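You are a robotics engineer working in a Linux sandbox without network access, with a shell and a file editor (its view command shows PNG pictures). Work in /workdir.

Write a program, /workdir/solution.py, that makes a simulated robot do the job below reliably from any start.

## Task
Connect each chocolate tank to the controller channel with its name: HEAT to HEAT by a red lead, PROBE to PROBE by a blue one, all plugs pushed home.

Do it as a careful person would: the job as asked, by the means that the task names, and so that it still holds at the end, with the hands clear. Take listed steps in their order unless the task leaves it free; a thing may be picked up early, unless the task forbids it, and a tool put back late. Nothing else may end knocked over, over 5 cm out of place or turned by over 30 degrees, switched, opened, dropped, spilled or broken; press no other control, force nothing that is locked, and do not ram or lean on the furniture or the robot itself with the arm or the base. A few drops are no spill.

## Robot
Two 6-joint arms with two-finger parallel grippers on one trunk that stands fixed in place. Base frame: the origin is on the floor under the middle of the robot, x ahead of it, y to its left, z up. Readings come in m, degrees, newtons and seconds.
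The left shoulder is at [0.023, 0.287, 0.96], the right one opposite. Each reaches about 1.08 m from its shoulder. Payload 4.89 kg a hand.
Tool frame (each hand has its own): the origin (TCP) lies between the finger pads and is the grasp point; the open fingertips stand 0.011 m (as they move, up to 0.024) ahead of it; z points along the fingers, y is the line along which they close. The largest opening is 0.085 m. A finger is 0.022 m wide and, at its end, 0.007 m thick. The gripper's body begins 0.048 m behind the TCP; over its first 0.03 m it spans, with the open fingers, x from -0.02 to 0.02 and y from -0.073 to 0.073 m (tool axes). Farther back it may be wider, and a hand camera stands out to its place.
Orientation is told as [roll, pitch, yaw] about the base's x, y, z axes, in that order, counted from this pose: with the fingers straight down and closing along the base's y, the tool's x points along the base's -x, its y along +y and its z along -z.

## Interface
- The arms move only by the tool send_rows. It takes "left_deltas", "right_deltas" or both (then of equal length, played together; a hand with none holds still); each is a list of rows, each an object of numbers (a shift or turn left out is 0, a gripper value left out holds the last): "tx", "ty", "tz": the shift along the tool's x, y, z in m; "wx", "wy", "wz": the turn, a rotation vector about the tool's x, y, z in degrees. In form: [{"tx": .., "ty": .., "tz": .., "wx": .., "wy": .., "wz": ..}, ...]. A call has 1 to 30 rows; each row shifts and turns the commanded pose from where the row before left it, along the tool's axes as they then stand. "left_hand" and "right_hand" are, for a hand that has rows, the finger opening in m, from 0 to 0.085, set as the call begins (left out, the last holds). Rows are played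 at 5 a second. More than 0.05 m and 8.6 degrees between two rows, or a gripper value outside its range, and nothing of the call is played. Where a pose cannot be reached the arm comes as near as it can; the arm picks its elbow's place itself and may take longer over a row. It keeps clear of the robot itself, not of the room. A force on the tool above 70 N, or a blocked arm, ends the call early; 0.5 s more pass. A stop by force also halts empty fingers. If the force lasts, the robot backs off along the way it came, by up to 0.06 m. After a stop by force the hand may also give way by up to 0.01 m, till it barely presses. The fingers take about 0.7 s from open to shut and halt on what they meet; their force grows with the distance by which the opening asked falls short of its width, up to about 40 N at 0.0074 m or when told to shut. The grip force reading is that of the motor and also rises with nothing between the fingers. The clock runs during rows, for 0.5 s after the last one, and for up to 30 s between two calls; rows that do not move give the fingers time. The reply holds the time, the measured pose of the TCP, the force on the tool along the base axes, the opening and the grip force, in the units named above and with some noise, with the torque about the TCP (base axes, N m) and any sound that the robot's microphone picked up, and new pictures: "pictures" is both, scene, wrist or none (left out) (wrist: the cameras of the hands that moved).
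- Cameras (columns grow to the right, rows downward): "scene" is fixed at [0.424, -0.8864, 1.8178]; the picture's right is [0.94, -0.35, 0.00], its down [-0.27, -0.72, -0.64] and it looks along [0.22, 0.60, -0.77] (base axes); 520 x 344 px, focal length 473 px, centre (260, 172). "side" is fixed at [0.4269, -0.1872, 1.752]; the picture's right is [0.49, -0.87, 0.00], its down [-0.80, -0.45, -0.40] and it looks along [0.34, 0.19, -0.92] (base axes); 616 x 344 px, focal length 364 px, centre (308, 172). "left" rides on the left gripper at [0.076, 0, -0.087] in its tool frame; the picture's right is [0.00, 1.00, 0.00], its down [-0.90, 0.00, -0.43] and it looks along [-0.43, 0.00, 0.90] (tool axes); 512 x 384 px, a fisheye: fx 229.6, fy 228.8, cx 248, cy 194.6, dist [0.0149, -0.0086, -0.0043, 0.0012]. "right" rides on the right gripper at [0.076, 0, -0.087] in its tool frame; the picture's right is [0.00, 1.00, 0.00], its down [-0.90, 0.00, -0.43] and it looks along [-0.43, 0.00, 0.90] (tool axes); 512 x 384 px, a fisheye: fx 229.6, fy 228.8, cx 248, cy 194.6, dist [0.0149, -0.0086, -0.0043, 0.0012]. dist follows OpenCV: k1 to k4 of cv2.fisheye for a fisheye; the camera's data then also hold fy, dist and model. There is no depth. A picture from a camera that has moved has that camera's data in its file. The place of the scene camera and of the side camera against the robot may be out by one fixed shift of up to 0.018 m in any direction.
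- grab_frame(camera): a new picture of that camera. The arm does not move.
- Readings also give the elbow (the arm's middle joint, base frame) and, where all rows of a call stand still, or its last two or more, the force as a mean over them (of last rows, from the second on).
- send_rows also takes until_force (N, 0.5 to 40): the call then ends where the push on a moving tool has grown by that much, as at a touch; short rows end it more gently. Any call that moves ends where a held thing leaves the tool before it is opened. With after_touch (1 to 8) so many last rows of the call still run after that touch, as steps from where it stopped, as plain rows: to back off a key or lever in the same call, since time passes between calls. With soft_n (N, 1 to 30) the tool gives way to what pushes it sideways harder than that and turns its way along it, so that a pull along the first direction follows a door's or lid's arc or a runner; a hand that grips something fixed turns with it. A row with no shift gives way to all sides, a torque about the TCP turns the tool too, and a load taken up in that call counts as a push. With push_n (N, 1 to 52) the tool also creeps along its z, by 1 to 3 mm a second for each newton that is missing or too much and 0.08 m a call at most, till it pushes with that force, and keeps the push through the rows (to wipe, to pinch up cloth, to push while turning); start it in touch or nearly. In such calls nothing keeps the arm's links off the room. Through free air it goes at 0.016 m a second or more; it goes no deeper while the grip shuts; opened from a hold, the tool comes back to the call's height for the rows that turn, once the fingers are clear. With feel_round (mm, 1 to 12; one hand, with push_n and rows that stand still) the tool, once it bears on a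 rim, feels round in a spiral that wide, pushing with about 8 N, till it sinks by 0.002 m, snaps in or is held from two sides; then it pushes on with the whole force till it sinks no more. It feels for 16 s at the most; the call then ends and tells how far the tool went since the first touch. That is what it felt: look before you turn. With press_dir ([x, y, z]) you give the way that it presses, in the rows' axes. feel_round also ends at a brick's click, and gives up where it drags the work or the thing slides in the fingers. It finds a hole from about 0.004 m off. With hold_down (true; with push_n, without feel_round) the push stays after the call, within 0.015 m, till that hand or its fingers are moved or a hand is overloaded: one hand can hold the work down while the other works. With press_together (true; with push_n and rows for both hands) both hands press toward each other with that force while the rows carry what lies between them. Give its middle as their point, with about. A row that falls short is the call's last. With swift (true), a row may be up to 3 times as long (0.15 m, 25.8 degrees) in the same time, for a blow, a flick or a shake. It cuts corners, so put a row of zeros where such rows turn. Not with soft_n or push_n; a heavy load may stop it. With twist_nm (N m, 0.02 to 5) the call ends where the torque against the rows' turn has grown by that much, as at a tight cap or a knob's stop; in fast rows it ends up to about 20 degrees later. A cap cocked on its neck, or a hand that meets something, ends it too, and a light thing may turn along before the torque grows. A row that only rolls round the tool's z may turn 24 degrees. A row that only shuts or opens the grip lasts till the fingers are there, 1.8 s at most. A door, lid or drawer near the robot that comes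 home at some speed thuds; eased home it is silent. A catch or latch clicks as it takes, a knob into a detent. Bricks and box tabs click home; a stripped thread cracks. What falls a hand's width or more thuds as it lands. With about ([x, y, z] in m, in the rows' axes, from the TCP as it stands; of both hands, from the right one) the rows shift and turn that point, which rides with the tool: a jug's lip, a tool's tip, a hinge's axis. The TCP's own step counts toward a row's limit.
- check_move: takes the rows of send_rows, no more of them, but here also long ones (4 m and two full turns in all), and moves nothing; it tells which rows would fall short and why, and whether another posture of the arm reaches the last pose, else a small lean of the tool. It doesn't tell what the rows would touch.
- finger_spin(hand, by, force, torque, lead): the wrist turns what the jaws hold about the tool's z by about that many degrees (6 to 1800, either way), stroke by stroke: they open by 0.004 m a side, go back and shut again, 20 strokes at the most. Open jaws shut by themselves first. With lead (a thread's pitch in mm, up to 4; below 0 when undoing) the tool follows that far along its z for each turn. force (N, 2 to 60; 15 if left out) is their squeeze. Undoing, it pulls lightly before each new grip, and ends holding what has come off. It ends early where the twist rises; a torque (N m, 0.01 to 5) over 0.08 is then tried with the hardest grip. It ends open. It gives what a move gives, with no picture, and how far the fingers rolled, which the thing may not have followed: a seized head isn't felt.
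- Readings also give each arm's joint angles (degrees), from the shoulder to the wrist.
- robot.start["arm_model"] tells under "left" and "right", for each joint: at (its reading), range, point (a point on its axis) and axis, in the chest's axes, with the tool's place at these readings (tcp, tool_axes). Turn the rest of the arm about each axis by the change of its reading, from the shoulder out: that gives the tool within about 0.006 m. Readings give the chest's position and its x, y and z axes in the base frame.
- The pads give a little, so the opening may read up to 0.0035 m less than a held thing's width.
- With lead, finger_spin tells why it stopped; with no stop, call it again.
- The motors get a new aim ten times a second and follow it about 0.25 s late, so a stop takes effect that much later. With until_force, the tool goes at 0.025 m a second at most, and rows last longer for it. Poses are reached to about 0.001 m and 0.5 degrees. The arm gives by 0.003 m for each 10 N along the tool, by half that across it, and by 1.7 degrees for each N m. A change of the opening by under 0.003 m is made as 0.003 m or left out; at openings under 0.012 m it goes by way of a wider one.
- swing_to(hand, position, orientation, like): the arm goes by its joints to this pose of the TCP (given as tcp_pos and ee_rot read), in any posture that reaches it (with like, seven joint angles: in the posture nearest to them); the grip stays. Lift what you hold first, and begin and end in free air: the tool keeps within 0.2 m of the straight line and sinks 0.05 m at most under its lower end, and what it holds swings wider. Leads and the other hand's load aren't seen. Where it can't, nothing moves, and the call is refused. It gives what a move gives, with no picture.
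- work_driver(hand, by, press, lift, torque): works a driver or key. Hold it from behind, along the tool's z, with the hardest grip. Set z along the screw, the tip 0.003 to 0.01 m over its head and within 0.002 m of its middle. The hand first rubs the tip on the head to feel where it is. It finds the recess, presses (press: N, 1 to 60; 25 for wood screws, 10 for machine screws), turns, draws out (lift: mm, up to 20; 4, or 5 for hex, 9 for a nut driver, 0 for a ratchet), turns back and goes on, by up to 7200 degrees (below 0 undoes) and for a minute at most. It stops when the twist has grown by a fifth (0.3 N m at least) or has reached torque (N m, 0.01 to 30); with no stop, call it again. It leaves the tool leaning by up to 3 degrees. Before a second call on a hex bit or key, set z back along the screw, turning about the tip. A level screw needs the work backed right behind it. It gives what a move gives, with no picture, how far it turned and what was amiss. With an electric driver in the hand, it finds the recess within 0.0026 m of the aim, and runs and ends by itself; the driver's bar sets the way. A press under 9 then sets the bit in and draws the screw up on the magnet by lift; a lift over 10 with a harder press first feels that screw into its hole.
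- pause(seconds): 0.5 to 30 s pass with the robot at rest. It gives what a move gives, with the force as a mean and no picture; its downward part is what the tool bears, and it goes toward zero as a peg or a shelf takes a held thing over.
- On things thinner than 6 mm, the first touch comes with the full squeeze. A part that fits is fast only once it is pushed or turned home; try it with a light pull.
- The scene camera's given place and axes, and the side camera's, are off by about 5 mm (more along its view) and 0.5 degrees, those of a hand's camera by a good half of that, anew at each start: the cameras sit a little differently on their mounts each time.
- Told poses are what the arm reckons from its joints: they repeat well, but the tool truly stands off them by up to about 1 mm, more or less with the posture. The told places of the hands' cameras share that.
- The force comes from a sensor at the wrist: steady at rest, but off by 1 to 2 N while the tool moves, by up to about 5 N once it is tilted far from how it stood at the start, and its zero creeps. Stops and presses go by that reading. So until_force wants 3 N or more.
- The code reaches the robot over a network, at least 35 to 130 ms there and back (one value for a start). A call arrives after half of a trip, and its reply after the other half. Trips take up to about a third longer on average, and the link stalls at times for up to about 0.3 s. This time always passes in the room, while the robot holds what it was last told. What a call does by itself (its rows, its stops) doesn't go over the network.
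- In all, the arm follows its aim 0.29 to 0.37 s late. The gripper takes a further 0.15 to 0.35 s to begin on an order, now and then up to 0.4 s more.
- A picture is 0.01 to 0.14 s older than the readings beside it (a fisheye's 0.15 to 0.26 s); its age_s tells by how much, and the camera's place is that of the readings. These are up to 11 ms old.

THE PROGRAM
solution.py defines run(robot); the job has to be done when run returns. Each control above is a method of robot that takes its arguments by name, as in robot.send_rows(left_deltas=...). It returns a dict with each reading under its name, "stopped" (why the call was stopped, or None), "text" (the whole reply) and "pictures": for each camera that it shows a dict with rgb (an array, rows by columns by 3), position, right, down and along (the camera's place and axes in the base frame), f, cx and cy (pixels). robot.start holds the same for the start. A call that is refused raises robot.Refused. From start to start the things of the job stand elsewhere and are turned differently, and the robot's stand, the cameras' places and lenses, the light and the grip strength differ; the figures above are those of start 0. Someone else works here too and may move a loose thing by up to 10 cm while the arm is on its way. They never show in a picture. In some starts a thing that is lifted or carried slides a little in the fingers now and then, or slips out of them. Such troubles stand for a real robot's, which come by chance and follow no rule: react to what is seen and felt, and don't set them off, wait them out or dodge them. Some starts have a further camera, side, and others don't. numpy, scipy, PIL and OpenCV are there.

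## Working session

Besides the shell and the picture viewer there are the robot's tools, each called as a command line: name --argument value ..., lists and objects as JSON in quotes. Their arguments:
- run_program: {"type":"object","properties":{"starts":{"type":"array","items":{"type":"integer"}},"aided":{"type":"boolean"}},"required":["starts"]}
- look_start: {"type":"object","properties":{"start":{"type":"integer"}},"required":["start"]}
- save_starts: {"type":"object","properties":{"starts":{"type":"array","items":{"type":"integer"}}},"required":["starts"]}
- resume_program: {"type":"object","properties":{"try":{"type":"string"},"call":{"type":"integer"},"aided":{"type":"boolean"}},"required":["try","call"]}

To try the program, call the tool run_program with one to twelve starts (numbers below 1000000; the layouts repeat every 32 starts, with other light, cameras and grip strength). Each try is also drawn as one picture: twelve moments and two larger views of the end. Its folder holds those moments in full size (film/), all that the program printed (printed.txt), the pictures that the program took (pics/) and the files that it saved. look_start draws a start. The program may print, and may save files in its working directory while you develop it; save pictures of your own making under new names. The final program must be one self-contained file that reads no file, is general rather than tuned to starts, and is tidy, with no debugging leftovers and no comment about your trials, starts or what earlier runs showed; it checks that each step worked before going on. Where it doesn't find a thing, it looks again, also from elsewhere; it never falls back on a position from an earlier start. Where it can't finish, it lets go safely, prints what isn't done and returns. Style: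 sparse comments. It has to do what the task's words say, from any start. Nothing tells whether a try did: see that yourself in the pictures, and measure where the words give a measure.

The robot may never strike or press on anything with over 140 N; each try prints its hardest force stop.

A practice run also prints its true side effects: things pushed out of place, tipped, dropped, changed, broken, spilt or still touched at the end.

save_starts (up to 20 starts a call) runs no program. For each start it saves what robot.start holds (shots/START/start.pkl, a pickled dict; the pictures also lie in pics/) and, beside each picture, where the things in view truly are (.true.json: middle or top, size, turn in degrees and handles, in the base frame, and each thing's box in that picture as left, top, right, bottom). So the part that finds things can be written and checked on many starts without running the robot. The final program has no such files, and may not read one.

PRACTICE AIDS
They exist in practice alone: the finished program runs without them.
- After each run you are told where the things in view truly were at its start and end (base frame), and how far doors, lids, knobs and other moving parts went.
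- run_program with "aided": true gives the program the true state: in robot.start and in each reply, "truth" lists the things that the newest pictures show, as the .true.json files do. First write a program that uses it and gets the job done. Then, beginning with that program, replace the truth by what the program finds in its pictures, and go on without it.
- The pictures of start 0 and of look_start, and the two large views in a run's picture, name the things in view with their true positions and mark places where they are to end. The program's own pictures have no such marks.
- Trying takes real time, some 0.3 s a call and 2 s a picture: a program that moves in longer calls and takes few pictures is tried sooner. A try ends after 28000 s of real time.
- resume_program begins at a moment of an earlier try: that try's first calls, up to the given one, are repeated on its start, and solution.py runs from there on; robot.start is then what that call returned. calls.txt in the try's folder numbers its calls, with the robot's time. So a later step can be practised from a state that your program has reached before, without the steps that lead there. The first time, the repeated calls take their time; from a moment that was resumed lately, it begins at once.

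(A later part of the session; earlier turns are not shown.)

```bash
cd /workdir && sed -n 1,560p solution.py
```

```text
"""Connect each chocolate tank to its controller channel: HEAT by a red lead, PROBE by a blue one."""
import itertools
from dataclasses import dataclass, replace

import cv2
import numpy as np
from scipy import ndimage, optimize, sparse
from scipy.sparse.csgraph import dijkstra
from scipy.spatial.transform import Rotation

UP = np.array([0.0, 0.0, 1.0])
CELL = 0.002
COLOURS = ("red", "blue")
OTHER = {"red": "blue", "blue": "red"}
PAIRINGS = (((0, 1), (2, 3)), ((0, 2), (1, 3)), ((0, 3), (1, 2)))

# The robot; points on the gripper are in the tool's frame.
CAMERA_PLACE = np.array([0.076, 0.0, -0.087])
CAMERA_ALONG = np.array([-0.43, 0.0, 0.90])
GRIPPER = np.array([(a * x, b * y, z) for a in (1, -1) for b in (1, -1) for x, y, z in (
    (0.011, 0.021, 0.024), (0.019, 0.04, -0.03), (0.02, 0.068, -0.06), (0.02, 0.068, -0.085), (0.04, 0.04, -0.1))]
    + [(0.1, y, z) for y in (0.025, -0.025) for z in (-0.07, -0.11)])
FINGERTIP = 0.0235
FINGER_WIDTH = 0.022
WIDE = 0.085
SHOULDER = np.array([0.06, 0.42])
WRIST_BACK = 0.242
EASY_REACH = 0.89

# The equipment.
BENCH_GUESS = 0.74
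BOX_HEIGHT = 0.128
PANEL_HALF_WIDTH = 0.092
SOCKET_RISE = 0.0355
DISC_RADIUS = 0.0115
PLUG_HALF = {"red": 0.0075, "blue": 0.0065}
PIN_LENGTH = {"red": 0.0095, "blue": 0.014}
BODY_LENGTH = 0.031
PLUG_LENGTH = 0.041
CABLE_WIDTH = 0.004

# The handling.
LEAN = np.radians(15)
PRESS_LEANS = np.radians([15, 21, 27, 33])
TOUCH_HEIGHT = 0.0251
GRIP_BACK = 0.0165
FULL_HOLD = 0.018
FINGER_GAP = 0.005
CABLE_OPENING = 0.026
HOVER = 0.06
CARRY = 0.03
STAND_OFF = 0.006
SEATED_GAP = 0.002
SEAT_FORCE = 22
SAG = np.radians(2)
SEARCH_MM = ((0, 0), (0, -1.8), (0, 1.8), (1.7, 0), (-1.7, 0), (0, -3.6), (0, 3.6))
OVERVIEW_SHIFTS = np.array([[0, 0, 0], [0, -0.12, 0], [-0.03, 0.12, 0.02], [0.07, 0, 0.04]])

# How far a plug may be off its guessed pose: mm ahead, left and up, degrees of yaw and rise.
LYING = np.array([10, 10, 0.2, 20, 0.5])
GRIPPED = np.array([8, 3, 0.05, 2, 5])
SEATED = np.array([6, 2, 0.05, 1, 0.2])


def heading(yaw, rise=0.0):
    return np.array([np.cos(yaw) * np.cos(rise), np.sin(yaw) * np.cos(rise), np.sin(rise)])


def frame(yaw, rise=0.0):
    """Columns: ahead, left, up."""
    ahead, left = heading(yaw, rise), heading(yaw + np.pi / 2)
    return np.column_stack([ahead, left, np.cross(ahead, left)])


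def tool_axes(yaw, lean=LEAN):
    """Fingers down, their tips swung ahead by lean, closing across the heading yaw."""
    return frame(yaw, lean) @ np.diag([-1.0, 1.0, -1.0])


def at_height(point, height):
    return np.array([point[0], point[1], height])


def bench_grid(height, low=(0.44, -0.75), high=(1.05, 0.75), cell=CELL):
    xs, ys = (np.arange(start, stop, cell) for start, stop in zip(low, high))
    return np.stack([*np.meshgrid(xs, ys, indexing="ij"), np.full((len(xs), len(ys)), height)], -1)


def tint(rgb, colour):
    """The share of that colour's plastic or print in a pixel; at most about 0 on wood or white."""
    red, green, blue = np.moveaxis(rgb / (rgb.sum(-1, keepdims=True) + 18), -1, 0)
    if colour == "red":
        return (red - green + 0.53 * (blue - green)) / 0.37
    return (blue - green) / 0.245


def greyness(rgb):
    """About 1 on the white labels, 0 on coloured or black things."""
    high, low = rgb.max(-1), rgb.min(-1)
    return np.clip((0.30 - (high - low) / (high + 1)) / 0.12, 0, 1) * np.clip((low - 45) / 20, 0, 1)


class View:
    """A picture of a hand's fisheye camera, placed with that hand's mount correction."""

    def __init__(self, picture, hand):
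        self.hand = hand
        self.rgb = np.asarray(picture["rgb"], np.float32)
        self.told_place = np.array(picture["position"], float)
        self.told_axes = np.array([picture["right"], picture["down"], picture["along"]], float)
        self.focal = np.array([picture["f"], picture.get("fy", picture["f"])], float)
        self.centre = np.array([picture["cx"], picture["cy"]], float)
        self.dist = np.array(picture.get("dist", np.zeros(4)), float)

    def pose(self, mount=None):
        mount = self.hand.mount if mount is None else mount
        return self.told_place + mount[:3] @ self.told_axes, cv2.Rodrigues(mount[3:])[0] @ self.told_axes

    @property
    def place(self):
        return self.pose()[0]

    def stretch(self, angle):
        square = angle * angle
        k1, k2, k3, k4 = self.dist
        return 1 + square * (k1 + square * (k2 + square * (k3 + square * k4)))

    def project(self, points, mount=None):
        place, axes = self.pose(mount)
        local = (np.asarray(points) - place) @ axes.T
        across = np.hypot(local[..., 0], local[..., 1]) + 1e-12
        angle = np.arctan2(across, local[..., 2])
        return self.centre + self.focal * local[..., :2] * (angle * self.stretch(angle) / across)[..., None]

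    def lowered(self, points, height):
        """Where the lines of sight through the points are at that height."""
        place = self.place
        return place + (points - place) * ((height - place[2]) / (points[..., 2] - place[2]))[..., None]

    def sample(self, points):
        pixels = self.project(points).astype(np.float32)
        grid = pixels.reshape(-1, pixels.shape[-2], 2)
        return cv2.remap(self.rgb, grid, None, cv2.INTER_LINEAR).reshape(*pixels.shape[:-1], 3) * self.hand.balance


class Hand:
    """One arm. aim is its commanded pose, place the measured one, bench the bench's height by its own camera."""

    def __init__(self, robot, side):
        self.robot, self.side = robot, side
        self.sign = 1 if side == "left" else -1
        self.mount = np.zeros(6)
        self.balance = np.ones(3, np.float32)
        self.bench = BENCH_GUESS
        self.read(robot.start)
        self.resync()

    def read(self, reply):
        self.place = np.array(reply[self.side + "_tcp_pos"], float)
        turn = Rotation.from_euler("xyz", reply[self.side + "_ee_rot"], degrees=True)
        self.axes = turn.as_matrix() @ tool_axes(0, 0)
        self.opening = reply[self.side + "_gripper_width"]
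        self.text = reply["text"]

    def resync(self):
        self.aim, self.aim_axes = self.place.copy(), self.axes.copy()

    def rows(self, waypoints, step):
        rows, place, axes = [], self.aim, self.aim_axes
        for next_place, next_axes in waypoints:
            shift, turn = next_place - place, Rotation.from_matrix(axes.T @ next_axes).as_rotvec()
            count = int(max(1, np.ceil(np.linalg.norm(shift) / step), np.ceil(np.linalg.norm(turn) / 0.13)))
            for i in range(count):
                now = axes @ Rotation.from_rotvec(turn * i / count).as_matrix()
                values = np.concatenate([shift @ now, np.degrees(turn)]) / count
                rows.append(dict(zip(("tx", "ty", "tz", "wx", "wy", "wz"), values.tolist())))
            place, axes = next_place, next_axes
        return rows

    def follow(self, waypoints, step=0.045, rest=0, opening=None, **options):
        """Goes through the poses; False if it was stopped on the way."""
        rows = self.rows(waypoints, step) + [{}] * rest
        if opening is not None:
            options[self.side + "_hand"] = float(opening)
        for first in range(0, len(rows), 30):
            try:
                reply = self.robot.send_rows(**{self.side + "_deltas": rows[first:first + 30]}, **options)
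            except self.robot.Refused as refusal:
                print(f"A move of the {self.side} arm was refused: {refusal}")
                self.resync()
                return False
            self.read(reply)
            if reply["stopped"]:
                self.resync()
                return False
        self.aim, self.aim_axes = waypoints[-1]
        return True

    def move(self, place, axes=None, **options):
        return self.follow([(np.array(place, float), self.aim_axes if axes is None else axes)], **options)

    def gently(self, waypoints, force, step=0.005, rest=0):
        """A move that ends when a cable comes taut; False if one does."""
        return self.follow(waypoints, step=step, rest=rest, until_force=force)

    def settle(self, place, axes, **options):
        """A move through free air that is corrected by the measured pose; False if it doesn't get there."""
        for _ in range(3):
            if not self.move(place, axes, rest=3, **options):
                return False
            error = np.linalg.norm(self.place - place)
            if error < 0.0012 and Rotation.from_matrix(self.axes.T @ axes).magnitude() < 0.015:
                break
            self.resync()
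        return error < 0.003

    def jaws(self, opening):
        self.move(self.aim, rest=3, opening=opening)

    def rise(self):
        """Takes the gripper up above the boxes."""
        clear = self.bench + BOX_HEIGHT + 0.035
        if self.aim[2] < clear:
            self.move(at_height(self.aim - 0.025 * heading(0), clear), step=0.025)

    def park(self):
        self.rise()
        self.move([0.62, self.sign * 0.42 - 0.03, 1.03], tool_axes(0, 0), opening=WIDE)

    def look(self):
        """Takes a picture; the moves that follow are reckoned from the pose that it was taken at."""
        self.resync()
        reply = self.robot.grab_frame(camera=self.side)
        return View(reply["pictures"][self.side], self)


def spot_discs(view):
    """Rough places of socket discs, the plainest first: (colour, place, score)."""
    grid = bench_grid(BENCH_GUESS + SOCKET_RISE, low=(0.6, -0.75), cell=0.003)

    def ring(radius, angles):
        return np.array([view.sample(grid + radius * np.array([0, np.cos(a), np.sin(a)]))
                         for a in np.radians(angles)])

    inner, outer = ring(0.0072, range(0, 360, 45)), ring(0.0175, range(-190, 11, 25))
    white = np.sort(greyness(outer), 0)[:5].mean(0)
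    found = []
    for colour in COLOURS:
        inside = np.sort(tint(inner, colour), 0)[:5].mean(0) - tint(outer, colour).mean(0)
        score = cv2.GaussianBlur(inside * white, (0, 0), 0.8)
        peaks = (score == ndimage.maximum_filter(score, 13)) & (score > 0.25)
        found += [(colour, grid[i, j], score[i, j]) for i, j in zip(*np.nonzero(peaks))]
    return sorted(found, key=lambda disc: -disc[2])


def set_white(view):
    """Sets the hand's white balance by the labels round the discs, which are sought under several colour casts."""
    def plainest(warmth):
        view.hand.balance = np.array([1 / warmth, 1, warmth], np.float32)
        return spot_discs(view)[:4]

    discs = max(map(plainest, (0.92, 1.06, 1.2, 1.35)), key=lambda found: sum(score for _, _, score in found))
    view.hand.balance = np.ones(3, np.float32)
    if discs:
        ring = np.array([0.019 * np.array([0, np.cos(a), np.sin(a)]) for a in np.radians(range(-180, 1, 20))])
        white = np.median(view.sample(np.array([place + ring for _, place, _ in discs])).reshape(-1, 3), 0)
        view.hand.balance = (white.mean() / white).astype(np.float32)


def patch(view, origin, across, down, width, height, step):
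    """Samples a plane: rows run along down and columns along across, both as (from, to) in metres."""
    columns, rows = np.arange(*width, step), np.arange(*height, step)
    points = origin + rows[:, None, None] * down + columns[None, :, None] * across
    return view.sample(points), points


def fit_disc(view, colour, guess, yaw, search=0.012):
    """Centre of the disc near guess, on the panel's plane through guess; None if not plainly seen."""
    reach = search + 0.018
    rgb, points = patch(view, guess, frame(yaw)[:, 1], UP, (-reach, reach), (-reach, reach), 0.001)
    distance = np.hypot(*np.mgrid[-17:18, -17:18])
    inner, outer = (distance > 4) & (distance < 10), (distance > 13) & (distance < 17)
    kernel = (inner / inner.sum() - outer / outer.sum()).astype(np.float32)
    response = cv2.filter2D(np.clip(tint(rgb, colour), 0, 1), -1, kernel)[17:-17, 17:-17]
    guess = points[17:-17, 17:-17][np.unravel_index(np.argmax(response), response.shape)]

    angles = np.linspace(0, 2 * np.pi, 60, endpoint=False)
    spokes = np.column_stack([np.cos(angles), np.sin(angles)])
    radii = np.arange(0.006, 0.0175, 0.00025)
    plane, middle = frame(yaw)[:, 1:].T, np.zeros(2)
    for _ in range(4):
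        rgb = view.sample(guess + (middle + spokes[:, None] * radii[:, None]) @ plane)
        level, white = tint(rgb, colour), greyness(rgb)
        rim = []
        for spoke, profile, grey in zip(spokes, level, white):
            peak = int(np.argmax(profile[:18]))
            clear = np.nonzero((profile < 0.3 * profile[peak]) & (np.arange(len(radii)) > peak))[0]
            if profile[peak] < 0.4 or not len(clear) or grey[clear[0]:clear[0] + 8].max() < 0.6:
                continue
            half = (profile[peak] + profile[clear[0]:clear[0] + 10].min()) / 2
            i = peak + int(np.argmax(profile[peak:] < half))
            rim.append(middle + spoke * np.interp(half, profile[[i, i - 1]], radii[[i, i - 1]]))
        if len(rim) < 30:
            return None
        rim = np.array(rim) * 1000
        fit = optimize.least_squares(
            lambda c: np.append(np.hypot(*(rim - c[:2]).T) - c[2], 0.3 * (c[2] - DISC_RADIUS * 1000)),
            [*(middle * 1000), DISC_RADIUS * 1000], loss="cauchy", f_scale=0.25)
        shift, middle = np.linalg.norm(fit.x[:2] / 1000 - middle), fit.x[:2] / 1000
        if shift < 0.0002:
            break
    if np.sum(np.abs(fit.fun) < 0.6) < 36 or abs(fit.x[2] / 1000 / DISC_RADIUS - 1) > 0.2:
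        return None
    return guess + middle @ plane


@dataclass(eq=False)
class Plug:
    """The nose is the middle of the body's front face; the pin points along the heading."""
    colour: str
    nose: np.ndarray
    yaw: float
    rise: float = 0.0
    likeness: float = 0.0
    covered: float = 0.0
    view: View = None

    def back(self, distance):
        return self.nose - distance * heading(self.yaw, self.rise)

    @property
    def middle(self):
        """Where it is gripped."""
        return self.back(GRIP_BACK)

    @property
    def tail(self):
        """Where the cable begins."""
        return self.back(PLUG_LENGTH + 0.003)

    def nudged(self, change):
        yaw, rise = np.radians(change[3:]) + [self.yaw, self.rise]
        middle = self.middle + frame(self.yaw) @ change[:3] / 1000
        return Plug(self.colour, middle + GRIP_BACK * heading(yaw, rise), yaw, rise)

    def parts(self):
        """Corners of the body, of the black strain relief and of the cable's first stretch."""
        angles = (np.arange(8) + 0.5) * np.pi / 4
        corner = PLUG_HALF[self.colour] / np.cos(np.pi / 8)
        rings = (((0, corner), (BODY_LENGTH - 0.003, corner), (BODY_LENGTH, 0.78 * corner)),
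                 ((BODY_LENGTH, 0.0044), (PLUG_LENGTH, 0.003)),
                 ((PLUG_LENGTH, 0.0021), (PLUG_LENGTH + 0.02, 0.0021)))
        parts = ([(-back, r * np.cos(a), r * np.sin(a)) for back, r in part for a in angles] for part in rings)
        return [self.nose + np.array(part) @ frame(self.yaw, self.rise).T for part in parts]


def outside(view, corners, pixels):
    """How many pixels each lies outside the outline of a convex solid."""
    points = view.project(corners)
    hull = points[cv2.convexHull(points.astype(np.float32), returnPoints=False)[:, 0]]
    sides = np.roll(hull, -1, 0) - hull
    normals = sides[:, ::-1] * [1, -1] / np.linalg.norm(sides, axis=1)[:, None]
    return (pixels @ normals.T - np.sum(hull * normals, 1)).max(-1)


def draw_plug(view, plug, pixels, blur):
    body, relief, cable = (0.5 - 0.5 * np.tanh(outside(view, part, pixels) / blur) for part in plug.parts())
    if (plug.nose - view.place) @ heading(plug.yaw) > BODY_LENGTH:
        return np.maximum(body * (1 - relief), cable)
    return np.maximum(body, cable * (1 - relief))


def fit_plug(view, guess, sway, tail_only=False):
    """Moves guess onto the plug in the picture; None if no such plug is there. Cables of the other colour may
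    lie over it: covered is the share of its body that they hide."""
    size = view.rgb.shape[1::-1]
    change = np.zeros(5)
    for blur, margin in ((2.0, 9), (1.0, 4)):
        body, relief, _ = guess.nudged(change).parts()
        solid = np.concatenate([body[8:] if tail_only else body, relief])
        points = view.project(solid)
        low, high = (np.clip(end, 0, size).astype(int) for end in (points.min(0) - margin, points.max(0) + margin))
        pixels = np.mgrid[low[0]:high[0], low[1]:high[1]].reshape(2, -1).T
        pixels = pixels[outside(view, solid, pixels) < margin]
        if len(pixels) < 50:
            return None
        rgb = view.rgb[pixels[:, 1], pixels[:, 0]] * view.hand.balance
        seen, other = (np.clip(tint(rgb, colour) / 0.95, 0, 1) for colour in (guess.colour, OTHER[guess.colour]))

        def misfit(trial, pixels=pixels, blur=blur, seen=seen, other=other):
            drawn = draw_plug(view, guess.nudged(trial), pixels, blur)
            return np.append((drawn * (1 - other) - seen) / 0.3, trial / sway)

        change = optimize.least_squares(misfit, change, x_scale=np.minimum(sway, 1), max_nfev=25, ftol=1e-4).x
    plug = replace(guess.nudged(change), view=view)
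    whole = draw_plug(view, plug, pixels, blur)
    drawn = whole * (1 - other)
    plug.likeness = np.minimum(drawn, seen).sum() / max(np.maximum(drawn, seen).sum(), 1)
    plug.covered = np.mean((other > 0.5) * (whole > 0.8)) / max(np.mean(whole > 0.8), 0.01)
    return plug if plug.likeness > 0.55 and plug.covered < 0.65 else None


def spot_plugs(view, hidden):
    """Rough loose plugs; hidden(view, point) tells where a box is seen instead of the bench."""
    grid = bench_grid(view.hand.bench + 0.007)
    rgb = view.sample(grid)
    bright = rgb.max(-1)
    black = np.clip((0.62 - bright / (cv2.medianBlur(bright.clip(0, 255).astype(np.uint8), 21) + 1.0)) / 0.25, 0, 1)
    offsets = np.mgrid[-15:16, -15:16].transpose(1, 2, 0) * CELL
    yaws = np.radians(np.arange(-180, 180, 10))
    found = []
    for colour in COLOURS:
        level, other = (np.clip(tint(rgb, c), 0, 1).astype(np.float32) for c in (colour, OTHER[colour]))
        inside = np.minimum(level + 0.6 * other, 1)
        scores = []
        for yaw in yaws:
            ahead, left = np.moveaxis(offsets @ frame(yaw)[:2, :2], -1, 0)
            along, aside = np.abs(ahead) < 0.014, np.abs(left)
            body, flank = along & (aside < 0.0055), along & (aside > 0.010) & (aside < 0.016)
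            relief = (np.abs(ahead + 0.021) < 0.004) & (aside < 0.003)
            terms = ((1, inside, body), (-0.6, level, flank), (0.4, black, relief))
            scores.append(sum(weight * cv2.filter2D(layer, -1, mask / mask.sum()) for weight, layer, mask in terms))
        best = np.max(scores, 0) * (cv2.blur(level, (9, 9)) > 0.2)
        for i, j in zip(*np.nonzero((best == ndimage.maximum_filter(best, 15)) & (best > 0.7))):
            yaw = yaws[np.argmax([score[i, j] for score in scores])]
            if np.linalg.norm((grid[i, j] - view.place)[:2]) < 0.42 and not hidden(view, grid[i, j]):
                nose = grid[i, j] + heading(yaw) * BODY_LENGTH / 2
                nose[2] = view.hand.bench + PLUG_HALF[colour]
                found.append(Plug(colour, nose, yaw))
    return found


def cable_graph(views, colour, grid, barred=False):
    """Links between neighbouring cells, cheap along cables of that colour."""
    rgb = np.array([view.sample(grid) for view in views])
    own, other = (np.clip(tint(rgb, c).max(0) / 0.6, 0, 1) for c in (colour, OTHER[colour]))
    cost = (1 + 60 * (1 - np.maximum(own, 0.4 * other)) ** 2 + 200 * barred).ravel()
    index = np.arange(cost.size).reshape(own.shape)
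    links = [(index[1:], index[:-1], 1), (index[:, 1:], index[:, :-1], 1),
             (index[1:, 1:], index[:-1, :-1], 2 ** 0.5), (index[1:, :-1], index[:-1, 1:], 2 ** 0.5)]
    first, second, length = (np.concatenate([np.broadcast_to(link[k], link[0].shape).ravel() for link in links])
                             for k in range(3))
    return sparse.csr_matrix((length * (cost[first] + cost[second]) / 2, (first, second)), (cost.size,) * 2)


def nearest_view(views, point):
    return min(views, key=lambda view: np.linalg.norm(view.place - point))


def pair_ends(views, plugs):
    """Which of four plugs of one colour are joined, by the cheapest ways from one to the other."""
    height = views[0].hand.bench + CABLE_WIDTH
    grid = bench_grid(height)
    tails = (nearest_view(views, plug.tail).lowered(plug.tail, height) for plug in plugs)
    cells = [np.argmin(np.linalg.norm(grid - tail, axis=-1)) for tail in tails]
    ways = dijkstra(cable_graph(views, plugs[0].colour, grid), directed=False, indices=cells)[:, cells]
    return min(PAIRINGS, key=lambda pairs: sum(ways[pair] for pair in pairs))


def trace_cable(plug, reach=0.12):
    """Points along the plug's cable, from its tail to that far away from it."""
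    tail = plug.view.lowered(plug.tail, plug.view.hand.bench + CABLE_WIDTH)
    grid = bench_grid(tail[2], tail[:2] - reach - CELL, tail[:2] + reach + CELL)
    distance = np.linalg.norm(grid - tail, axis=-1)
    body = ((grid - tail) @ heading(plug.yaw) > 0.006) & (distance < PLUG_LENGTH)
    ways, before = dijkstra(cable_graph([plug.view], plug.colour, grid, body), directed=False,
                            indices=np.argmin(distance), return_predecessors=True)
    cells = [np.argmin(np.where(distance.ravel() > reach, ways, np.inf))]
    while before[cells[-1]] >= 0:
        cells.append(before[cells[-1]])
    return ndimage.gaussian_filter1d(grid.reshape(-1, 3)[cells[::-1]], 2, axis=0, mode="nearest")


def place_cable(stretch, plug, view):
    """A traced stretch of the plug's cable at its true height, by a second picture; None if that doesn't show it."""
    heights = view.hand.bench + np.arange(CABLE_WIDTH / 2, 0.056, 0.002)
    left = heading(course(stretch) + np.pi / 2)
    guesses = np.array([plug.view.lowered(stretch, np.linspace(first, last, len(stretch))) + aside * left
                        for aside in (0.0, 0.003, -0.003) for first in heights for last in heights
                        if abs(first - last) < 0.02])
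    scores = np.clip(tint(view.sample(guesses), plug.colour) / 0.8, 0, 1).mean(1)
    return guesses[np.argmax(scores)] if scores.max() > 0.6 else None


def course(stretch):
    """The heading of a stretch of cable towards its plug."""
    chord = stretch[0] - stretch[-1]
    return np.arctan2(chord[1], chord[0])


def crossings(plug):
    """The points at which the other colour lies over the plug's neck or the first part of its cable."""
    points = np.concatenate([np.linspace(plug.middle, plug.tail, 14), trace_cable(plug)])
    rgb = plug.view.sample(points)
    return points[tint(rgb, OTHER[plug.colour]) > np.maximum(tint(rgb, plug.colour), 0) + 0.3]


def strays(view, plug, point, yaw, lowest):
    """A map in millimetres (ahead, left; point in its middle) of where cables may be in the way of fingers
    that come down to the height lowest."""
    ahead, left = np.mgrid[-50:51, -50:51] / 1000
    heights = np.arange(lowest, SOCKET_RISE + 0.009, 0.003)
    points = np.array([at_height(point, view.hand.bench + height)
                       + np.stack([ahead - height * np.tan(LEAN), left, 0 * left], -1) @ frame(yaw).T
                       for height in heights])
    rgb, pixels = view.sample(points), view.project(points)
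    itself = np.min([outside(view, part, pixels) for part in plug.parts()], 0) < 2
    return ((tint(rgb, OTHER[plug.colour]) > 0.45) | (tint(rgb, plug.colour) > 0.45) & ~itself).any(0)


def crowding(stray_map):
    """The share of the open fingers' way that is taken up."""
    return stray_map[38:63, 29:72].mean()


@dataclass(eq=False)
class Socket:
    colour: str
    place: np.ndarray
    yaw: float = 0.0
    neighbour: "Socket" = None
    mate: "Socket" = None
    filled: bool = False
    home: bool = False
    failures: int = 0
    tried: np.ndarray = None

    @property
    def panel(self):
        return (self.place + self.neighbour.place) / 2

    def plug(self, bench):
        """The plug as it sits when it is home."""
        return Plug(self.colour, at_height(self.place, bench + SOCKET_RISE), self.yaw)

    def gap(self, view):
        """How far the plug in this socket is short of home; None if there is no plug in it."""
        seated = self.plug(view.hand.bench)
        for guess in (0.0, 0.007):
            plug = fit_plug(view, replace(seated, nose=seated.back(guess)), SEATED, tail_only=True)
            if plug is not None and plug.likeness > 0.65:
                gap, aside, _ = (seated.nose - plug.nose) @ frame(self.yaw)
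                if -0.004 < gap < PIN_LENGTH[self.colour] and abs(aside) < 0.004:
                    return gap
        return None

    def facing(self):
        """A pose of the tool from which the camera sees the whole panel between the open fingers."""
        return self.panel - 0.055 * heading(self.yaw) + 0.075 * UP, tool_axes(self.yaw)

    def square_up(self):
        across = (self.place - self.neighbour.place) * np.sign(self.place[1] - self.neighbour.place[1])
        self.yaw = self.neighbour.yaw = np.arctan2(-across[0], across[1])


def find_sockets(hands):
    """The eight sockets from left to right, roughly."""
    sockets = []
    for x, y, z in ((0.68, 0.14, 0.96), (0.66, 0.24, 0.99), (0.70, 0.06, 0.94)):
        for hand in hands:
```

```bash
cd /workdir && sed -n 560,1090p solution.py
```

```text
        for hand in hands:
            hand.move([x, hand.sign * y - 0.05, z], tool_axes(0, np.radians(30)), opening=WIDE, rest=3)
            view = hand.look()
            set_white(view)
            for colour, place, _ in spot_discs(view):
                if all(s.colour != colour or abs(s.place[1] - place[1]) > 0.06 for s in sockets):
                    sockets.append(Socket(colour, place))
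            hand.park()
        sockets.sort(key=lambda s: -s.place[1])
        pairs = list(zip(sockets[::2], sockets[1::2]))
        paired = all(a.colour != b.colour and np.linalg.norm(a.place - b.place) < 0.1 for a, b in pairs)
        if len(sockets) == 8 and paired:
            for a, b in pairs:
                a.neighbour, b.neighbour = b, a
                a.square_up()
            return sockets
        if len(sockets) >= 8:
            sockets = []
    return None


def look_round(hand, own, scale):
    """Pictures of the hand's own four sockets from several sides; the last two face its two panels."""
    middle, views = np.mean([s.place for s in own], 0), []
    for yaw, lean, distance in ((0, 30, 0.36), (0, 42, 0.22), (-35, 28, 0.23), (0, 15, 0.25), (35, 28, 0.23)):
        axes = tool_axes(np.radians(yaw), np.radians(lean))
        place = middle - axes @ (CAMERA_PLACE + scale * distance * CAMERA_ALONG)
        hand.move(at_height(place, max(place[2], middle[2] + 0.045)), axes, step=0.035, rest=3)
        views.append(hand.look())
    for socket in own[::2]:
        hand.move(*socket.facing(), step=0.035, rest=3)
        views.append(hand.look())
    hand.park()
    return views


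def calibrate(hand, views, own, sockets):
    """Finds the camera's mount and the places of the hand's own sockets; False if the pictures disagree."""
    middle = np.mean([s.place for s in own], 0)
    near = sorted((replace(s) for s in sockets), key=lambda s: np.linalg.norm(s.place - middle))[:6]
    places = np.array([s.place for s in near])
    for _ in range(3):
        sightings = []
        for view, (i, socket) in itertools.product(views, enumerate(near)):
            sight = places[i] - view.place
            if sight @ heading(socket.yaw) > 0.45 * np.linalg.norm(sight):
                centre = fit_disc(view, socket.colour, places[i], socket.yaw)
                if centre is not None:
                    sightings.append((view, i, view.project(centre)))

        def misfit(millis, sightings=sightings, start=places):
            mount, points = millis[:6] / 1000, millis[6:].reshape(-1, 3) / 1000
            errors = [(view.project(points[i], mount) - pixel) / 0.2 for view, i, pixel in sightings]
            return np.concatenate(errors + [millis[:3] / 3, millis[3:6] / 5, (points - start).ravel() / 0.05])

        fit = optimize.least_squares(misfit, np.append(hand.mount, places) * 1000, loss="soft_l1")
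        hand.mount, places = fit.x[:6] / 1000, fit.x[6:].reshape(-1, 3) / 1000
    agreed = [i for k, (_, i, _) in enumerate(sightings) if np.hypot(*fit.fun[2 * k:2 * k + 2]) < 4]
    index = [int(np.argmin([np.linalg.norm(s.place - socket.place) for s in near])) for socket in own]
    if min(agreed.count(i) for i in index) < 4 or len(agreed) < 0.8 * len(sightings):
        hand.mount = np.zeros(6)
        return False
    for socket, i in zip(own, index):
        socket.place = places[i]
    for socket in own:
        socket.square_up()
    hand.bench = np.mean([s.place[2] for s in own]) - SOCKET_RISE
    return True


def read_name(view, socket):
    """The name printed over a panel's sockets, as a normalised picture."""
    rgb, _ = patch(view, socket.panel, -frame(socket.yaw)[:, 1], -UP, (-0.04, 0.04), (-0.084, -0.03), 0.0005)
    shade = rgb.max(-1) / np.percentile(rgb.max(-1), 75)
    blots, _ = ndimage.label(shade < 0.6)
    rim = np.concatenate([blots[0], blots[-1], blots[:, 0], blots[:, -1]])
    letters = [box for k, box in enumerate(ndimage.find_objects(blots), 1)
               if k not in rim and box[0].stop - box[0].start > 24]
    if not letters:
        return None
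    rows, columns = (slice(min(box[k].start for box in letters), max(box[k].stop for box in letters)) for k in (0, 1))
    word = cv2.GaussianBlur(cv2.resize(shade[rows, columns], (64, 28), interpolation=cv2.INTER_AREA), (0, 0), 1.0)
    word = word.ravel() - word.mean()
    return word / np.linalg.norm(word)


def survey(hands, scale):
    """The sockets, each with the one that its lead has to join it to; None if something wasn't plainly seen.
    scale sets how far off the pictures are taken."""
    sockets = find_sockets(hands)
    if sockets is None:
        return None
    facing = []
    for hand, own in zip(hands, (sockets[:4], sockets[4:])):
        views = look_round(hand, own, scale)
        if not calibrate(hand, views, own, sockets):
            return None
        facing += views[-2:]
    names = [read_name(view, socket) for view, socket in zip(facing, sockets[::2])]
    if any(name is None for name in names):
        return None
    worst, best = sorted((min(names[a] @ names[b] for a, b in pairs), pairs) for pairs in PAIRINGS)[1:]
    if best[0] < worst[0] + 0.1:
        return None
    for a, b in best[1]:
        for first, second in itertools.product(sockets[2 * a:2 * a + 2], sockets[2 * b:2 * b + 2]):
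            if first.colour == second.colour:
                first.mate, second.mate = second, first
    return sockets


@dataclass
class Grip:
    """point is the held plug's middle in the tool's frame; level is the rise that it seems to have when level."""
    colour: str
    point: np.ndarray
    level: float

    def middle(self, hand):
        return hand.place + hand.axes @ self.point

    def look(self, hand):
        """The plug as it now lies in the fingers; None if it is gone or another cable lies on it."""
        yaw = np.arctan2(-hand.axes[1, 0], -hand.axes[0, 0])
        plug = fit_plug(hand.look(), Plug(self.colour, self.middle(hand) + GRIP_BACK * heading(yaw), yaw), GRIPPED)
        return plug if plug is not None and plug.covered < 0.15 and holds_plug(hand, self.colour) else None

    def has_slid(self, hand, plug):
        return np.linalg.norm(plug.middle - self.middle(hand)) > 0.003 or abs(plug.rise - self.level) > np.radians(7)


def grasp_pose(point, yaw, bench):
    """The tool's pose with the fingertips on the bench, on both sides of point."""
    axes = tool_axes(yaw)
    return at_height(point - FINGERTIP * axes[:, 2], bench + TOUCH_HEIGHT), axes


def extension(hand, plug, lean=LEAN):
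    """How far out the wrist is when the hand grips the plug."""
    wrist = plug.middle - (WRIST_BACK + FINGERTIP) * tool_axes(plug.yaw, lean)[:, 2]
    return np.linalg.norm(wrist[:2] - SHOULDER * [1, hand.sign])


def loose_fit(colour):
    """The opening that leaves a plug free between the fingers."""
    return 2 * (PLUG_HALF[colour] + FINGER_GAP)


def holds_plug(hand, colour):
    return abs(hand.opening - 2 * PLUG_HALF[colour]) < 0.0015


def cable_to_come(socket, far_end):
    """Where the first part of a lead will lie once it is in that socket; far_end is its other plug."""
    near_end = socket.plug(BENCH_GUESS)
    knots = np.array([near_end.tail, near_end.back(0.2), far_end.back(0.18), far_end.tail])
    share = np.linspace(0, 0.6, 40)[:, None]
    weights = np.array([1, 3, 3, 1]) * share ** np.arange(4) * (1 - share) ** np.arange(3, -1, -1)
    return np.concatenate([np.linspace(near_end.nose, knots[0], 6), weights @ knots])


def nearness(points, plugs, near, far):
    """For each plug 1 if one of the points is within near of it, falling to 0 at far; summed."""
    gaps = (np.linalg.norm((points - plug.middle)[:, :2], axis=1).min(initial=far) for plug in plugs)
    return sum(min((far - gap) / (far - near), 1) for gap in gaps)


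class Job:
    def __init__(self, hands, sockets):
        self.hands, self.sockets = hands, sockets
        self.sides = list(zip(hands, (sockets[:4], sockets[4:])))
        self.lane = min(s.place[0] for s in sockets) - 0.08
        self.rises = []

    def in_lane(self, place, spare=0.0):
        """The place, drawn back to where the gripper is free of the boxes however it is turned."""
        return np.minimum(place, [self.lane - spare, np.inf, np.inf])

    def in_box(self, points, margin):
        for socket in self.sockets[::2]:
            ahead, left, up = ((points - socket.panel) @ frame(socket.yaw)).T
            low = up < BOX_HEIGHT - SOCKET_RISE + margin
            if np.any(low & (ahead > -margin) & (np.abs(left) < PANEL_HALF_WIDTH + margin)):
                return True
        return False

    def hidden(self, view, point):
        """Whether a box or a seated plug stands between the camera and that point of the bench."""
        sight = np.linspace(point, view.place, 150)
        seated = (s.plug(view.hand.bench).middle for s in self.sockets if s.filled)
        return self.in_box(sight, 0.004) or any(np.linalg.norm(sight - p, axis=1).min() < 0.012 for p in seated)

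    def fits(self, point, yaw):
        place, axes = grasp_pose(point, yaw, self.hands[0].bench)
        return not self.in_box(place + GRIPPER @ axes.T, 0.004)

    def free_yaw(self, point, yaw):
        """The heading nearest to yaw at which the gripper keeps off the boxes, or None."""
        turns = np.radians([0, 10, -10, 20, -20, 30, -30]) * -np.copysign(1, yaw)
        return next((yaw + turn for turn in turns if self.fits(point, yaw + turn)), None)

    def work_with(self, *plugs):
        """The hand that reaches the plugs more easily; the other makes room."""
        worker, idle = sorted(self.hands, key=lambda hand: max(extension(hand, plug) for plug in plugs))
        idle.park()
        return worker

    def overviews(self, shift):
        views = []
        for hand, own in sorted(self.sides, key=lambda side: side[0].sign * side[0].place[1]):
            station = np.mean([s.place for s in own], 0) + [-0.15, 0.07 * hand.sign, 0.22]
            hand.move(station + shift, tool_axes(0, 0), opening=WIDE, rest=3)
            views.append(hand.look())
        return views

    def find_plugs(self, views):
        """The loose plugs, the plainest first."""
        fits = (fit_plug(view, guess, LYING) for view in views for guess in spot_plugs(view, self.hidden))
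        kept = []
        for plug in sorted(filter(None, fits), key=lambda p: -p.likeness):
            if all(p.colour != plug.colour or np.linalg.norm(p.middle - plug.middle) > 0.012 for p in kept):
                kept.append(plug)
        return kept

    def assign(self, colour, plugs, views):
        """(plug, its socket, the lead's other plug) for the loose plugs of a colour; None if their number is off."""
        empty = [s for s in self.sockets if s.colour == colour and not s.filled]
        plugs = [p for p in plugs if p.colour == colour]
        if len(plugs) < len(empty) or any(p.likeness > 0.72 for p in plugs[len(empty):]):
            return None
        loose = sorted(plugs[:len(empty)], key=lambda p: -p.nose[1])
        waiting = {s.mate.plug(self.hands[0].bench): s for s in empty if s.mate.filled}
        ends = loose + list(waiting)
        pairs = pair_ends(views, ends) if len(ends) == 4 else [(0, 1)] if ends else []
        untouched = [s for s in empty if not s.mate.filled and s.place[1] > s.mate.place[1]]
        orders = []
        for first, second in ((ends[a], ends[b]) for a, b in pairs):
            if first in loose and second in waiting:
                orders.append((first, waiting[second], second))
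            elif second in loose and untouched:
                socket = untouched.pop(0)
                orders += [(first, socket, second), (second, socket.mate, first)]
        return orders

    def trouble(self, order, orders):
        """Low for a plug that lies free, and whose lead won't lift, sweep or cover the plugs that are still loose."""
        plug, socket, far_end = order
        others = [other for other, _, _ in orders if other not in (plug, far_end)]
        lifting = nearness(crossings(plug), others, 0.06, 0.14)
        sweeping = 0 if socket.mate.filled else nearness(far_end.middle[None], others, 0.05, 0.08)
        covering = nearness(cable_to_come(socket, far_end), others, 0.02, 0.05)
        crowded = min(crowding(strays(plug.view, plug, plug.middle, plug.yaw, CABLE_WIDTH)) / 0.2, 1)
        cramped = not self.fits(plug.middle, plug.yaw)
        outer = abs(socket.place[1] - np.mean([s.place[1] for s in self.sockets]))
        return (2.5 * lifting + 0.8 * sweeping + covering + 0.6 * crowded + 0.3 * cramped + 0.5 * socket.failures
                + 0.1 * (outer - socket.mate.filled))

    def hover(self, hand, point, yaw, opening):
        """Takes a picture of that point of the bench from close by."""
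        place, axes = grasp_pose(point, yaw, hand.bench)
        hand.follow([(place + (BOX_HEIGHT + 0.02) * UP, axes), (place + HOVER * UP, axes)], step=0.035, rest=3,
                    opening=opening)
        return hand.look()

    def entry(self, plug, point, yaw):
        """Where, from point, shut fingers come down past the cables that hang over it; None if none do."""
        hanging = strays(plug.view, plug, point, yaw, 2 * PLUG_HALF[plug.colour])
        if crowding(hanging) < 0.03:
            return None
        ahead, left = np.mgrid[-36:37:2, -36:37:2].reshape(2, -1)
        blocked = cv2.blur(hanging.astype(np.float32), (21, 27))[ahead + 50, left + 50]
        cost = blocked + 0.002 * (np.hypot(ahead, left) - 0.5 * np.minimum(ahead, 0))
        offsets = (frame(yaw) @ [ahead[i], left[i], 0] / 1000 for i in np.argsort(cost))
        return next((offset for offset in offsets if self.fits(point + offset, yaw)), None)

    def pinch(self, hand, point, yaw, opening, entry=None):
        """Brings the fingers down on both sides of point and shuts them; False if they don't get down."""
        place, axes = grasp_pose(point, yaw, max(hand.bench, point[2] - 0.012))
        if entry is None:
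            hand.move(place + 0.045 * UP, axes, opening=opening)
        else:
            over = place + (2 * PLUG_HALF["red"] + 0.002) * UP
            hand.move(place + entry + HOVER * UP, axes, opening=0.0, rest=3)
            if not hand.gently([(over + entry, axes), (over, axes)], 4, step=0.004):
                return False
            hand.jaws(opening)
        if hand.move(place + 0.004 * UP, step=0.005, until_force=4):
            hand.move(place - 0.005 * UP, step=0.001, until_force=3.5)
        if hand.place[2] > place[2] + 0.005:
            return False
        hand.move(at_height(place, hand.place[2] + 0.0015), axes)
        hand.jaws(0.0)
        return True

    def let_go(self, hand):
        """Sets down what the hand holds, right below it."""
        hand.move(at_height(hand.aim, hand.bench + TOUCH_HEIGHT + 0.002), step=0.004, until_force=4)
        hand.jaws(CABLE_OPENING)

    def best_hold(self, view, colour, stretches):
        """Of these stretches of a cable, from its plug outwards, an early one that lies free; or None."""
        def cost(numbered):
            number, stretch = numbered
            point, along = stretch.mean(0), course(stretch)
            itself = Plug(colour, point + 0.03 * heading(along), along)
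            return crowding(strays(view, itself, point, along, CABLE_WIDTH)) + 0.01 * number

        usable = [s for s in stretches if s is not None and self.free_yaw(s.mean(0), course(s)) is not None]
        return min(enumerate(usable), key=cost)[1] if usable else None

    def draw_to(self, plug, far_end, point, yaw):
        """Where to take that point of the cable, so that the plug comes to an empty place and the lead stays slack."""
        behind = np.linalg.norm(point - plug.middle) * heading(yaw)

        def cost(spot):
            near = strays(plug.view, Plug(plug.colour, spot + GRIP_BACK * heading(yaw), yaw), spot, yaw, CABLE_WIDTH)
            stretched = np.linalg.norm(spot - behind - far_end.tail) - np.linalg.norm(point - far_end.tail)
            way = np.linalg.norm(spot - plug.middle)
            return crowding(near) + near.mean() + abs(way - 0.055) + 10 * max(stretched, 0)

        return min((np.array([self.lane - back, plug.nose[1] + aside, plug.nose[2]])
                    for back in (0.0, 0.025, 0.05) for aside in np.arange(-0.1, 0.101, 0.02)), key=cost) - behind

    def pull_clear(self, hand, plug, far_end):
        """Draws a plug that can't be gripped where it lies to a freer place, by its cable."""
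        cable = trace_cable(plug)
        stretches = [cable[k:k + 15] for k in range(2, len(cable) - 15, 4)]
        hold = self.best_hold(plug.view, plug.colour, stretches)
        if hold is not None:
            view = self.hover(hand, hold.mean(0), self.free_yaw(hold.mean(0), course(hold)), CABLE_OPENING)
            hold = self.best_hold(view, plug.colour, [place_cable(stretch, plug, view) for stretch in stretches])
        if hold is None:
            return
        point = hold.mean(0)
        yaw = self.free_yaw(point, course(hold))
        if not self.pinch(hand, point, yaw, CABLE_OPENING):
            return
        place, axes = grasp_pose(self.draw_to(plug, far_end, point, yaw / 2), yaw / 2, hand.bench)
        drawn = hand.aim + 0.008 * UP - 0.025 * heading(yaw)
        hand.gently([(drawn, hand.aim_axes), (at_height(place, drawn[2]), axes)], 5)
        self.let_go(hand)

    def take(self, hand, plug):
        """Grips the plug and lifts it; gives the grip, or None with nothing held."""
        colour, half = plug.colour, PLUG_HALF[plug.colour]
        view = self.hover(hand, plug.middle, self.free_yaw(plug.middle, plug.yaw), loose_fit(colour))
        plug = fit_plug(view, replace(plug, nose=at_height(plug.nose, hand.bench + half)), LYING)
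        yaw = self.free_yaw(plug.middle, plug.yaw) if plug else None
        if yaw is None:
            return None
        point, askew = plug.middle, abs(yaw - plug.yaw)
        opening = (2 * half + FINGER_WIDTH * np.sin(askew)) / np.cos(askew) + 2 * FINGER_GAP
        if not self.pinch(hand, point, yaw, opening, self.entry(plug, point, yaw)):
            return None
        plug = None
        if holds_plug(hand, colour):
            plug = fit_plug(hand.look(), Plug(colour, point + GRIP_BACK * heading(yaw), yaw), GRIPPED)
        if plug is None or abs((plug.middle - point) @ heading(yaw)) > 0.004:
            hand.jaws(opening)
            return None
        self.rises.append(plug.rise)
        grip = Grip(colour, (plug.middle - hand.place) @ hand.axes, np.median(self.rises))
        raised = hand.aim + (SOCKET_RISE - half + CARRY) * UP
        if hand.gently([(raised, hand.aim_axes)], 5, rest=3) and grip.look(hand):
            return grip
        self.let_go(hand)
        return None

    def line_up(self, hand, grip, socket):
        """Carries the plug to its socket and looks at both; gives the plug as it sits when it is home, and the
        tool's pose for that, or None."""
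        ahead, left, _ = frame(socket.yaw).T
        axes, seated = tool_axes(socket.yaw), socket.plug(hand.bench)
        inward = left * np.sign((socket.neighbour.place - socket.place) @ left)
        gates = [seated.middle - 0.026 * ahead + aside * inward + up * UP - axes @ grip.point
                 for aside, up in ((0.046, CARRY), (0.035, CARRY + 0.03))]
        way = [(self.in_lane(hand.aim), hand.aim_axes), (self.in_lane(gates[0]), axes)]
        for gate in gates:
            plug = grip.look(hand) if hand.gently(way + [(gate, axes)], 6, rest=3) else None
            if plug is None or grip.has_slid(hand, plug):
                return None
            centre = fit_disc(plug.view, socket.colour, seated.nose, socket.yaw)
            if centre is not None:
                seated.nose = plug.view.lowered(centre, seated.nose[2])
                axes = tool_axes(socket.yaw, LEAN - (plug.rise - grip.level))
                return seated, seated.middle - axes @ ((plug.middle - hand.place) @ hand.axes), axes
            way = []
        return None

    def push(self, hand, seated, gap):
        """Pushes the gripped plug, which is gap short of home, ahead; gives the gap that is left."""
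        ahead, start = heading(seated.yaw), hand.aim
        hand.move(start + (gap + 0.012) * ahead, step=0.0015, until_force=SEAT_FORCE)
        return 0.0 if "snap" in hand.text else gap - (hand.place - start) @ ahead

    def press_home(self, hand, seated, gap, lean=LEAN):
        """Grips a plug that sags halfway in its socket, levels it and pushes; whether it is then home."""
        def pose(sag):
            axes = tool_axes(seated.yaw, lean + sag)
            return seated.nose - (gap + GRIP_BACK) * heading(seated.yaw, sag) - FULL_HOLD * axes[:, 2], axes

        for _ in range(4):
            if not hand.move(*pose(SAG if gap > SEATED_GAP else 0), step=0.005, until_force=4):
                return False
            hand.jaws(0.0)
            gripped = holds_plug(hand, seated.colour)
            if gripped:
                hand.move(*pose(0))
                gap = self.push(hand, seated, gap)
            hand.jaws(loose_fit(seated.colour))
            if not gripped or gap < SEATED_GAP:
                return gripped
        return False

    def press_again(self, hand, seated, gap):
        """Comes down on a plug in its socket and presses it home; a far one is reached by leaning more."""
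        lean = next((lean for lean in PRESS_LEANS if extension(hand, seated, lean) < EASY_REACH), PRESS_LEANS[-1])
        axes = tool_axes(seated.yaw, lean)
        over = seated.back(gap + GRIP_BACK) - FULL_HOLD * axes[:, 2] + HOVER * UP
        if not hand.settle(over, axes, step=0.015, opening=loose_fit(seated.colour)):
            return False
        home = self.press_home(hand, seated, gap, lean)
        hand.move(over, axes, step=0.015)
        return home

    def insert(self, hand, grip, socket):
        """Puts the held plug in its socket, or else back on the bench."""
        lined_up = self.line_up(hand, grip, socket)
        if lined_up is not None:
            seated, home, axes = lined_up
            ahead, left, _ = frame(socket.yaw).T
            pin = PIN_LENGTH[socket.colour]
            before = home - (pin + STAND_OFF) * ahead
            hand.move(before + CARRY * UP, axes, step=0.015)
            for aside, up in SEARCH_MM:
                if not hand.settle(before + (aside * left + up * UP) / 1000, axes, step=0.008):
                    break
                gap = self.push(hand, seated, pin + STAND_OFF)
                if gap < 0.65 * pin:
                    hand.jaws(loose_fit(socket.colour))
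                    socket.filled, socket.home = True, gap <= 0 or self.press_home(hand, seated, gap)
                    return
            hand.move(before, axes, step=0.005)
        hand.gently([(self.in_lane(hand.aim, 0.02), hand.aim_axes)], 6)
        self.let_go(hand)

    def check_panel(self, hand, first):
        """Looks at two sockets from close by, presses the plugs that may not be home and notes what isn't there."""
        place, axes = first.facing()
        hand.move(place + HOVER * UP, axes)
        unsure = [first, first.neighbour]
        for aside, allowed in ((0.0, 0.6 * SEATED_GAP), (0.015, SEATED_GAP), (-0.015, SEATED_GAP)):
            hand.move(place + aside * frame(first.yaw)[:, 1], axes, step=0.02, opening=WIDE, rest=3)
            view = hand.look()
            gaps = {socket: socket.gap(view) for socket in unsure}
            unsure = [socket for socket, gap in gaps.items() if gap is None or gap > allowed or not socket.home]
            for socket in unsure:
                socket.filled = gaps[socket] is not None
                socket.home = socket.filled and self.press_again(hand, socket.plug(hand.bench), gaps[socket])
            if not unsure:
                break
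        hand.rise()

    def inspect(self):
        for (hand, own), idle in zip(self.sides, self.hands[::-1]):
            idle.park()
            for first in own[::2]:
                self.check_panel(hand, first)
            hand.park()

    def connect_one(self, orders):
        """Works on the most promising plug; whether it is now in its socket."""
        plug, socket, far_end = min(orders, key=lambda order: self.trouble(order, orders))
        hand = self.work_with(plug, socket.plug(BENCH_GUESS))
        stuck = socket.tried is not None and np.linalg.norm(socket.tried - plug.middle) < 0.012
        if stuck or self.free_yaw(plug.middle, plug.yaw) is None:
            self.pull_clear(hand, plug, far_end)
            socket.tried = None
        else:
            grip = self.take(hand, plug)
            socket.tried = plug.middle if grip is None else None
            if grip is not None:
                self.insert(hand, grip, socket)
        if not socket.filled:
            socket.failures += 1
            # A lead may have been tugged, so every plug gets another press in the end.
            for other in self.sockets:
                other.home = False
        hand.move(hand.aim + 0.03 * UP, step=0.015)
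        hand.rise()
        return socket.filled

    def connect(self):
        shifts = itertools.cycle(OVERVIEW_SHIFTS)
        shift, fruitless = next(shifts), 0
        for _ in range(50):
            if all(s.filled for s in self.sockets):
                self.inspect()
                if all(s.home for s in self.sockets):
                    return
            views = self.overviews(shift)
            plugs = self.find_plugs(views)
            orders = [self.assign(colour, plugs, views) for colour in COLOURS]
            known = [order for found in orders if found for order in found]
            if known and (None not in orders or fruitless > 1) and self.connect_one(known):
                fruitless = 0
                continue
            shift, fruitless = next(shifts), fruitless + 1
            if None in orders and fruitless % 4 == 2:
                self.inspect()
            if fruitless > 14:
                break
        self.inspect()


def run(robot):
    hands = [Hand(robot, "left"), Hand(robot, "right")]
    for hand in hands:
        hand.park()
    sockets = next(filter(None, (survey(hands, scale) for scale in (1.0, 0.9, 1.12))), None)
    if sockets is None:
        print("Not done: the sockets and their names could not be made out, so no lead is connected.")
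        return
    Job(hands, sockets).connect()
    for number, socket in enumerate(sockets, 1):
        if not socket.home:
            state = "has a plug that may not be home" if socket.filled else "is empty"
            print(f"Not done: socket {number} from the left ({socket.colour}) {state}.")
```

```bash
cd /workdir && head -c 3000 runs/031_start7015/calls.txt; echo; for s in 7013 7014 7015 7016 7017 7018 7019 7020 7021 7022 7023 7024; do echo $s $(wc -l < runs/031_start$s/calls.txt) $(wc -c < runs/031_start$s/printed.txt); done
```

```text
1 1.7 s send_rows
2 3.9 s send_rows
3 6.5 s send_rows
4 6.6 s grab_frame
5 10.3 s send_rows
6 13.8 s send_rows
7 13.9 s grab_frame
8 17.3 s send_rows
9 20.4 s send_rows
10 20.5 s grab_frame
11 22.6 s send_rows
12 22.6 s grab_frame
13 25.1 s send_rows
14 25.2 s grab_frame
15 27.5 s send_rows
16 27.5 s grab_frame
17 30.0 s send_rows
18 30.1 s grab_frame
19 32.6 s send_rows
20 32.6 s grab_frame
21 35.1 s send_rows
22 35.2 s grab_frame
23 36.6 s send_rows
24 39.3 s send_rows
25 43.8 s send_rows
26 43.9 s grab_frame
27 45.9 s send_rows
28 46.0 s grab_frame
29 48.5 s send_rows
30 48.5 s grab_frame
31 51.0 s send_rows
32 51.1 s grab_frame
33 53.6 s send_rows
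34 53.7 s grab_frame
35 56.2 s send_rows
36 56.2 s grab_frame
37 58.7 s send_rows
38 58.8 s grab_frame
39 60.1 s send_rows
40 62.0 s send_rows
41 66.1 s send_rows
42 66.2 s grab_frame
43 68.5 s send_rows
44 68.5 s grab_frame
45 78.4 s send_rows
46 81.1 s send_rows
47 81.1 s grab_frame
48 82.2 s send_rows
49 84.7 s send_rows
50 86.6 s send_rows
51 87.5 s send_rows
52 89.6 s send_rows
53 89.6 s grab_frame
54 93.5 s send_rows
55 93.5 s grab_frame
56 100.3 s send_rows
57 107.0 s send_rows
58 108.0 s send_rows
59 108.1 s grab_frame
60 109.7 s send_rows
61 111.8 s send_rows
62 115.6 s send_rows
63 117.5 s send_rows
64 118.8 s send_rows
65 120.2 s send_rows
66 122.5 s send_rows
67 122.6 s grab_frame
68 124.9 s send_rows
69 124.9 s grab_frame
70 136.9 s send_rows
71 140.3 s send_rows
72 140.4 s grab_frame
73 141.5 s send_rows
74 144.0 s send_rows
75 146.0 s send_rows
76 146.9 s send_rows
77 149.0 s send_rows
78 149.0 s grab_frame
79 152.8 s send_rows
80 152.9 s grab_frame
81 159.7 s send_rows
82 160.6 s send_rows
83 160.6 s grab_frame
84 162.2 s send_rows
85 164.3 s send_rows
86 168.2 s send_rows
87 169.9 s send_rows
88 171.2 s send_rows
89 172.7 s send_rows
90 174.8 s send_rows
91 174.8 s grab_frame
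92 177.1 s send_rows
93 177.2 s grab_frame
94 187.2 s send_rows
95 190.3 s send_rows
96 190.3 s grab_frame
97 191.4 s send_rows
98 193.9 s send_rows
99 196.0 s send_rows
100 196.8 s send_rows
101 198.9 s send_rows
102 199.0 s grab_frame
103 202.8 s send_rows
104 202.9 s grab_frame
105 209.7 s send_rows
106 213.4 s send_rows
107 213.5 s grab_frame
108 215.1 s send_rows
109 217.2 s send_rows
110 221.7 s send_rows
111 223.6 s send_rows
112 224.9 s send_rows
113 226.4 s send_rows
114 228.5 s send_rows
115 228.5 s grab_frame
116 231.0 s send_rows
117 231.1 s grab_frame
118 242.1 s send_rows
119 245.3 s send_rows
120 245.4 s grab_frame
121 246.6 s send_rows
122 249.1 s send_rows
123 251.3 s send_rows
124 252.2 s send_rows
125 254.1 s send_rows
126 254.2 s grab_frame
127 258.0 s send_rows
128 258.1 s grab_frame
129 263.9 s send_rows
130 264.0 s grab_frame
131 265.6 s send_rows
132 267.7 s send_rows
133 271.6 s send_rows
134 273.9 s send_rows
135 275.2 s send_rows
136 276.7 s send_rows
137 279.1 s send_rows
138 279.2 s grab_frame
139 281.7 s send_rows
140 281.8 s grab_frame
141 292.6 s send_rows
142 295.3 s send_rows
1
7013 259 0
7014 253 0
7015 343 0
7016 334 0
7017 251 0
7018 253 0
7019 333 0
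7020 255 0
7021 338 0
7022 249 0
7023 247 0
7024 390 0
```

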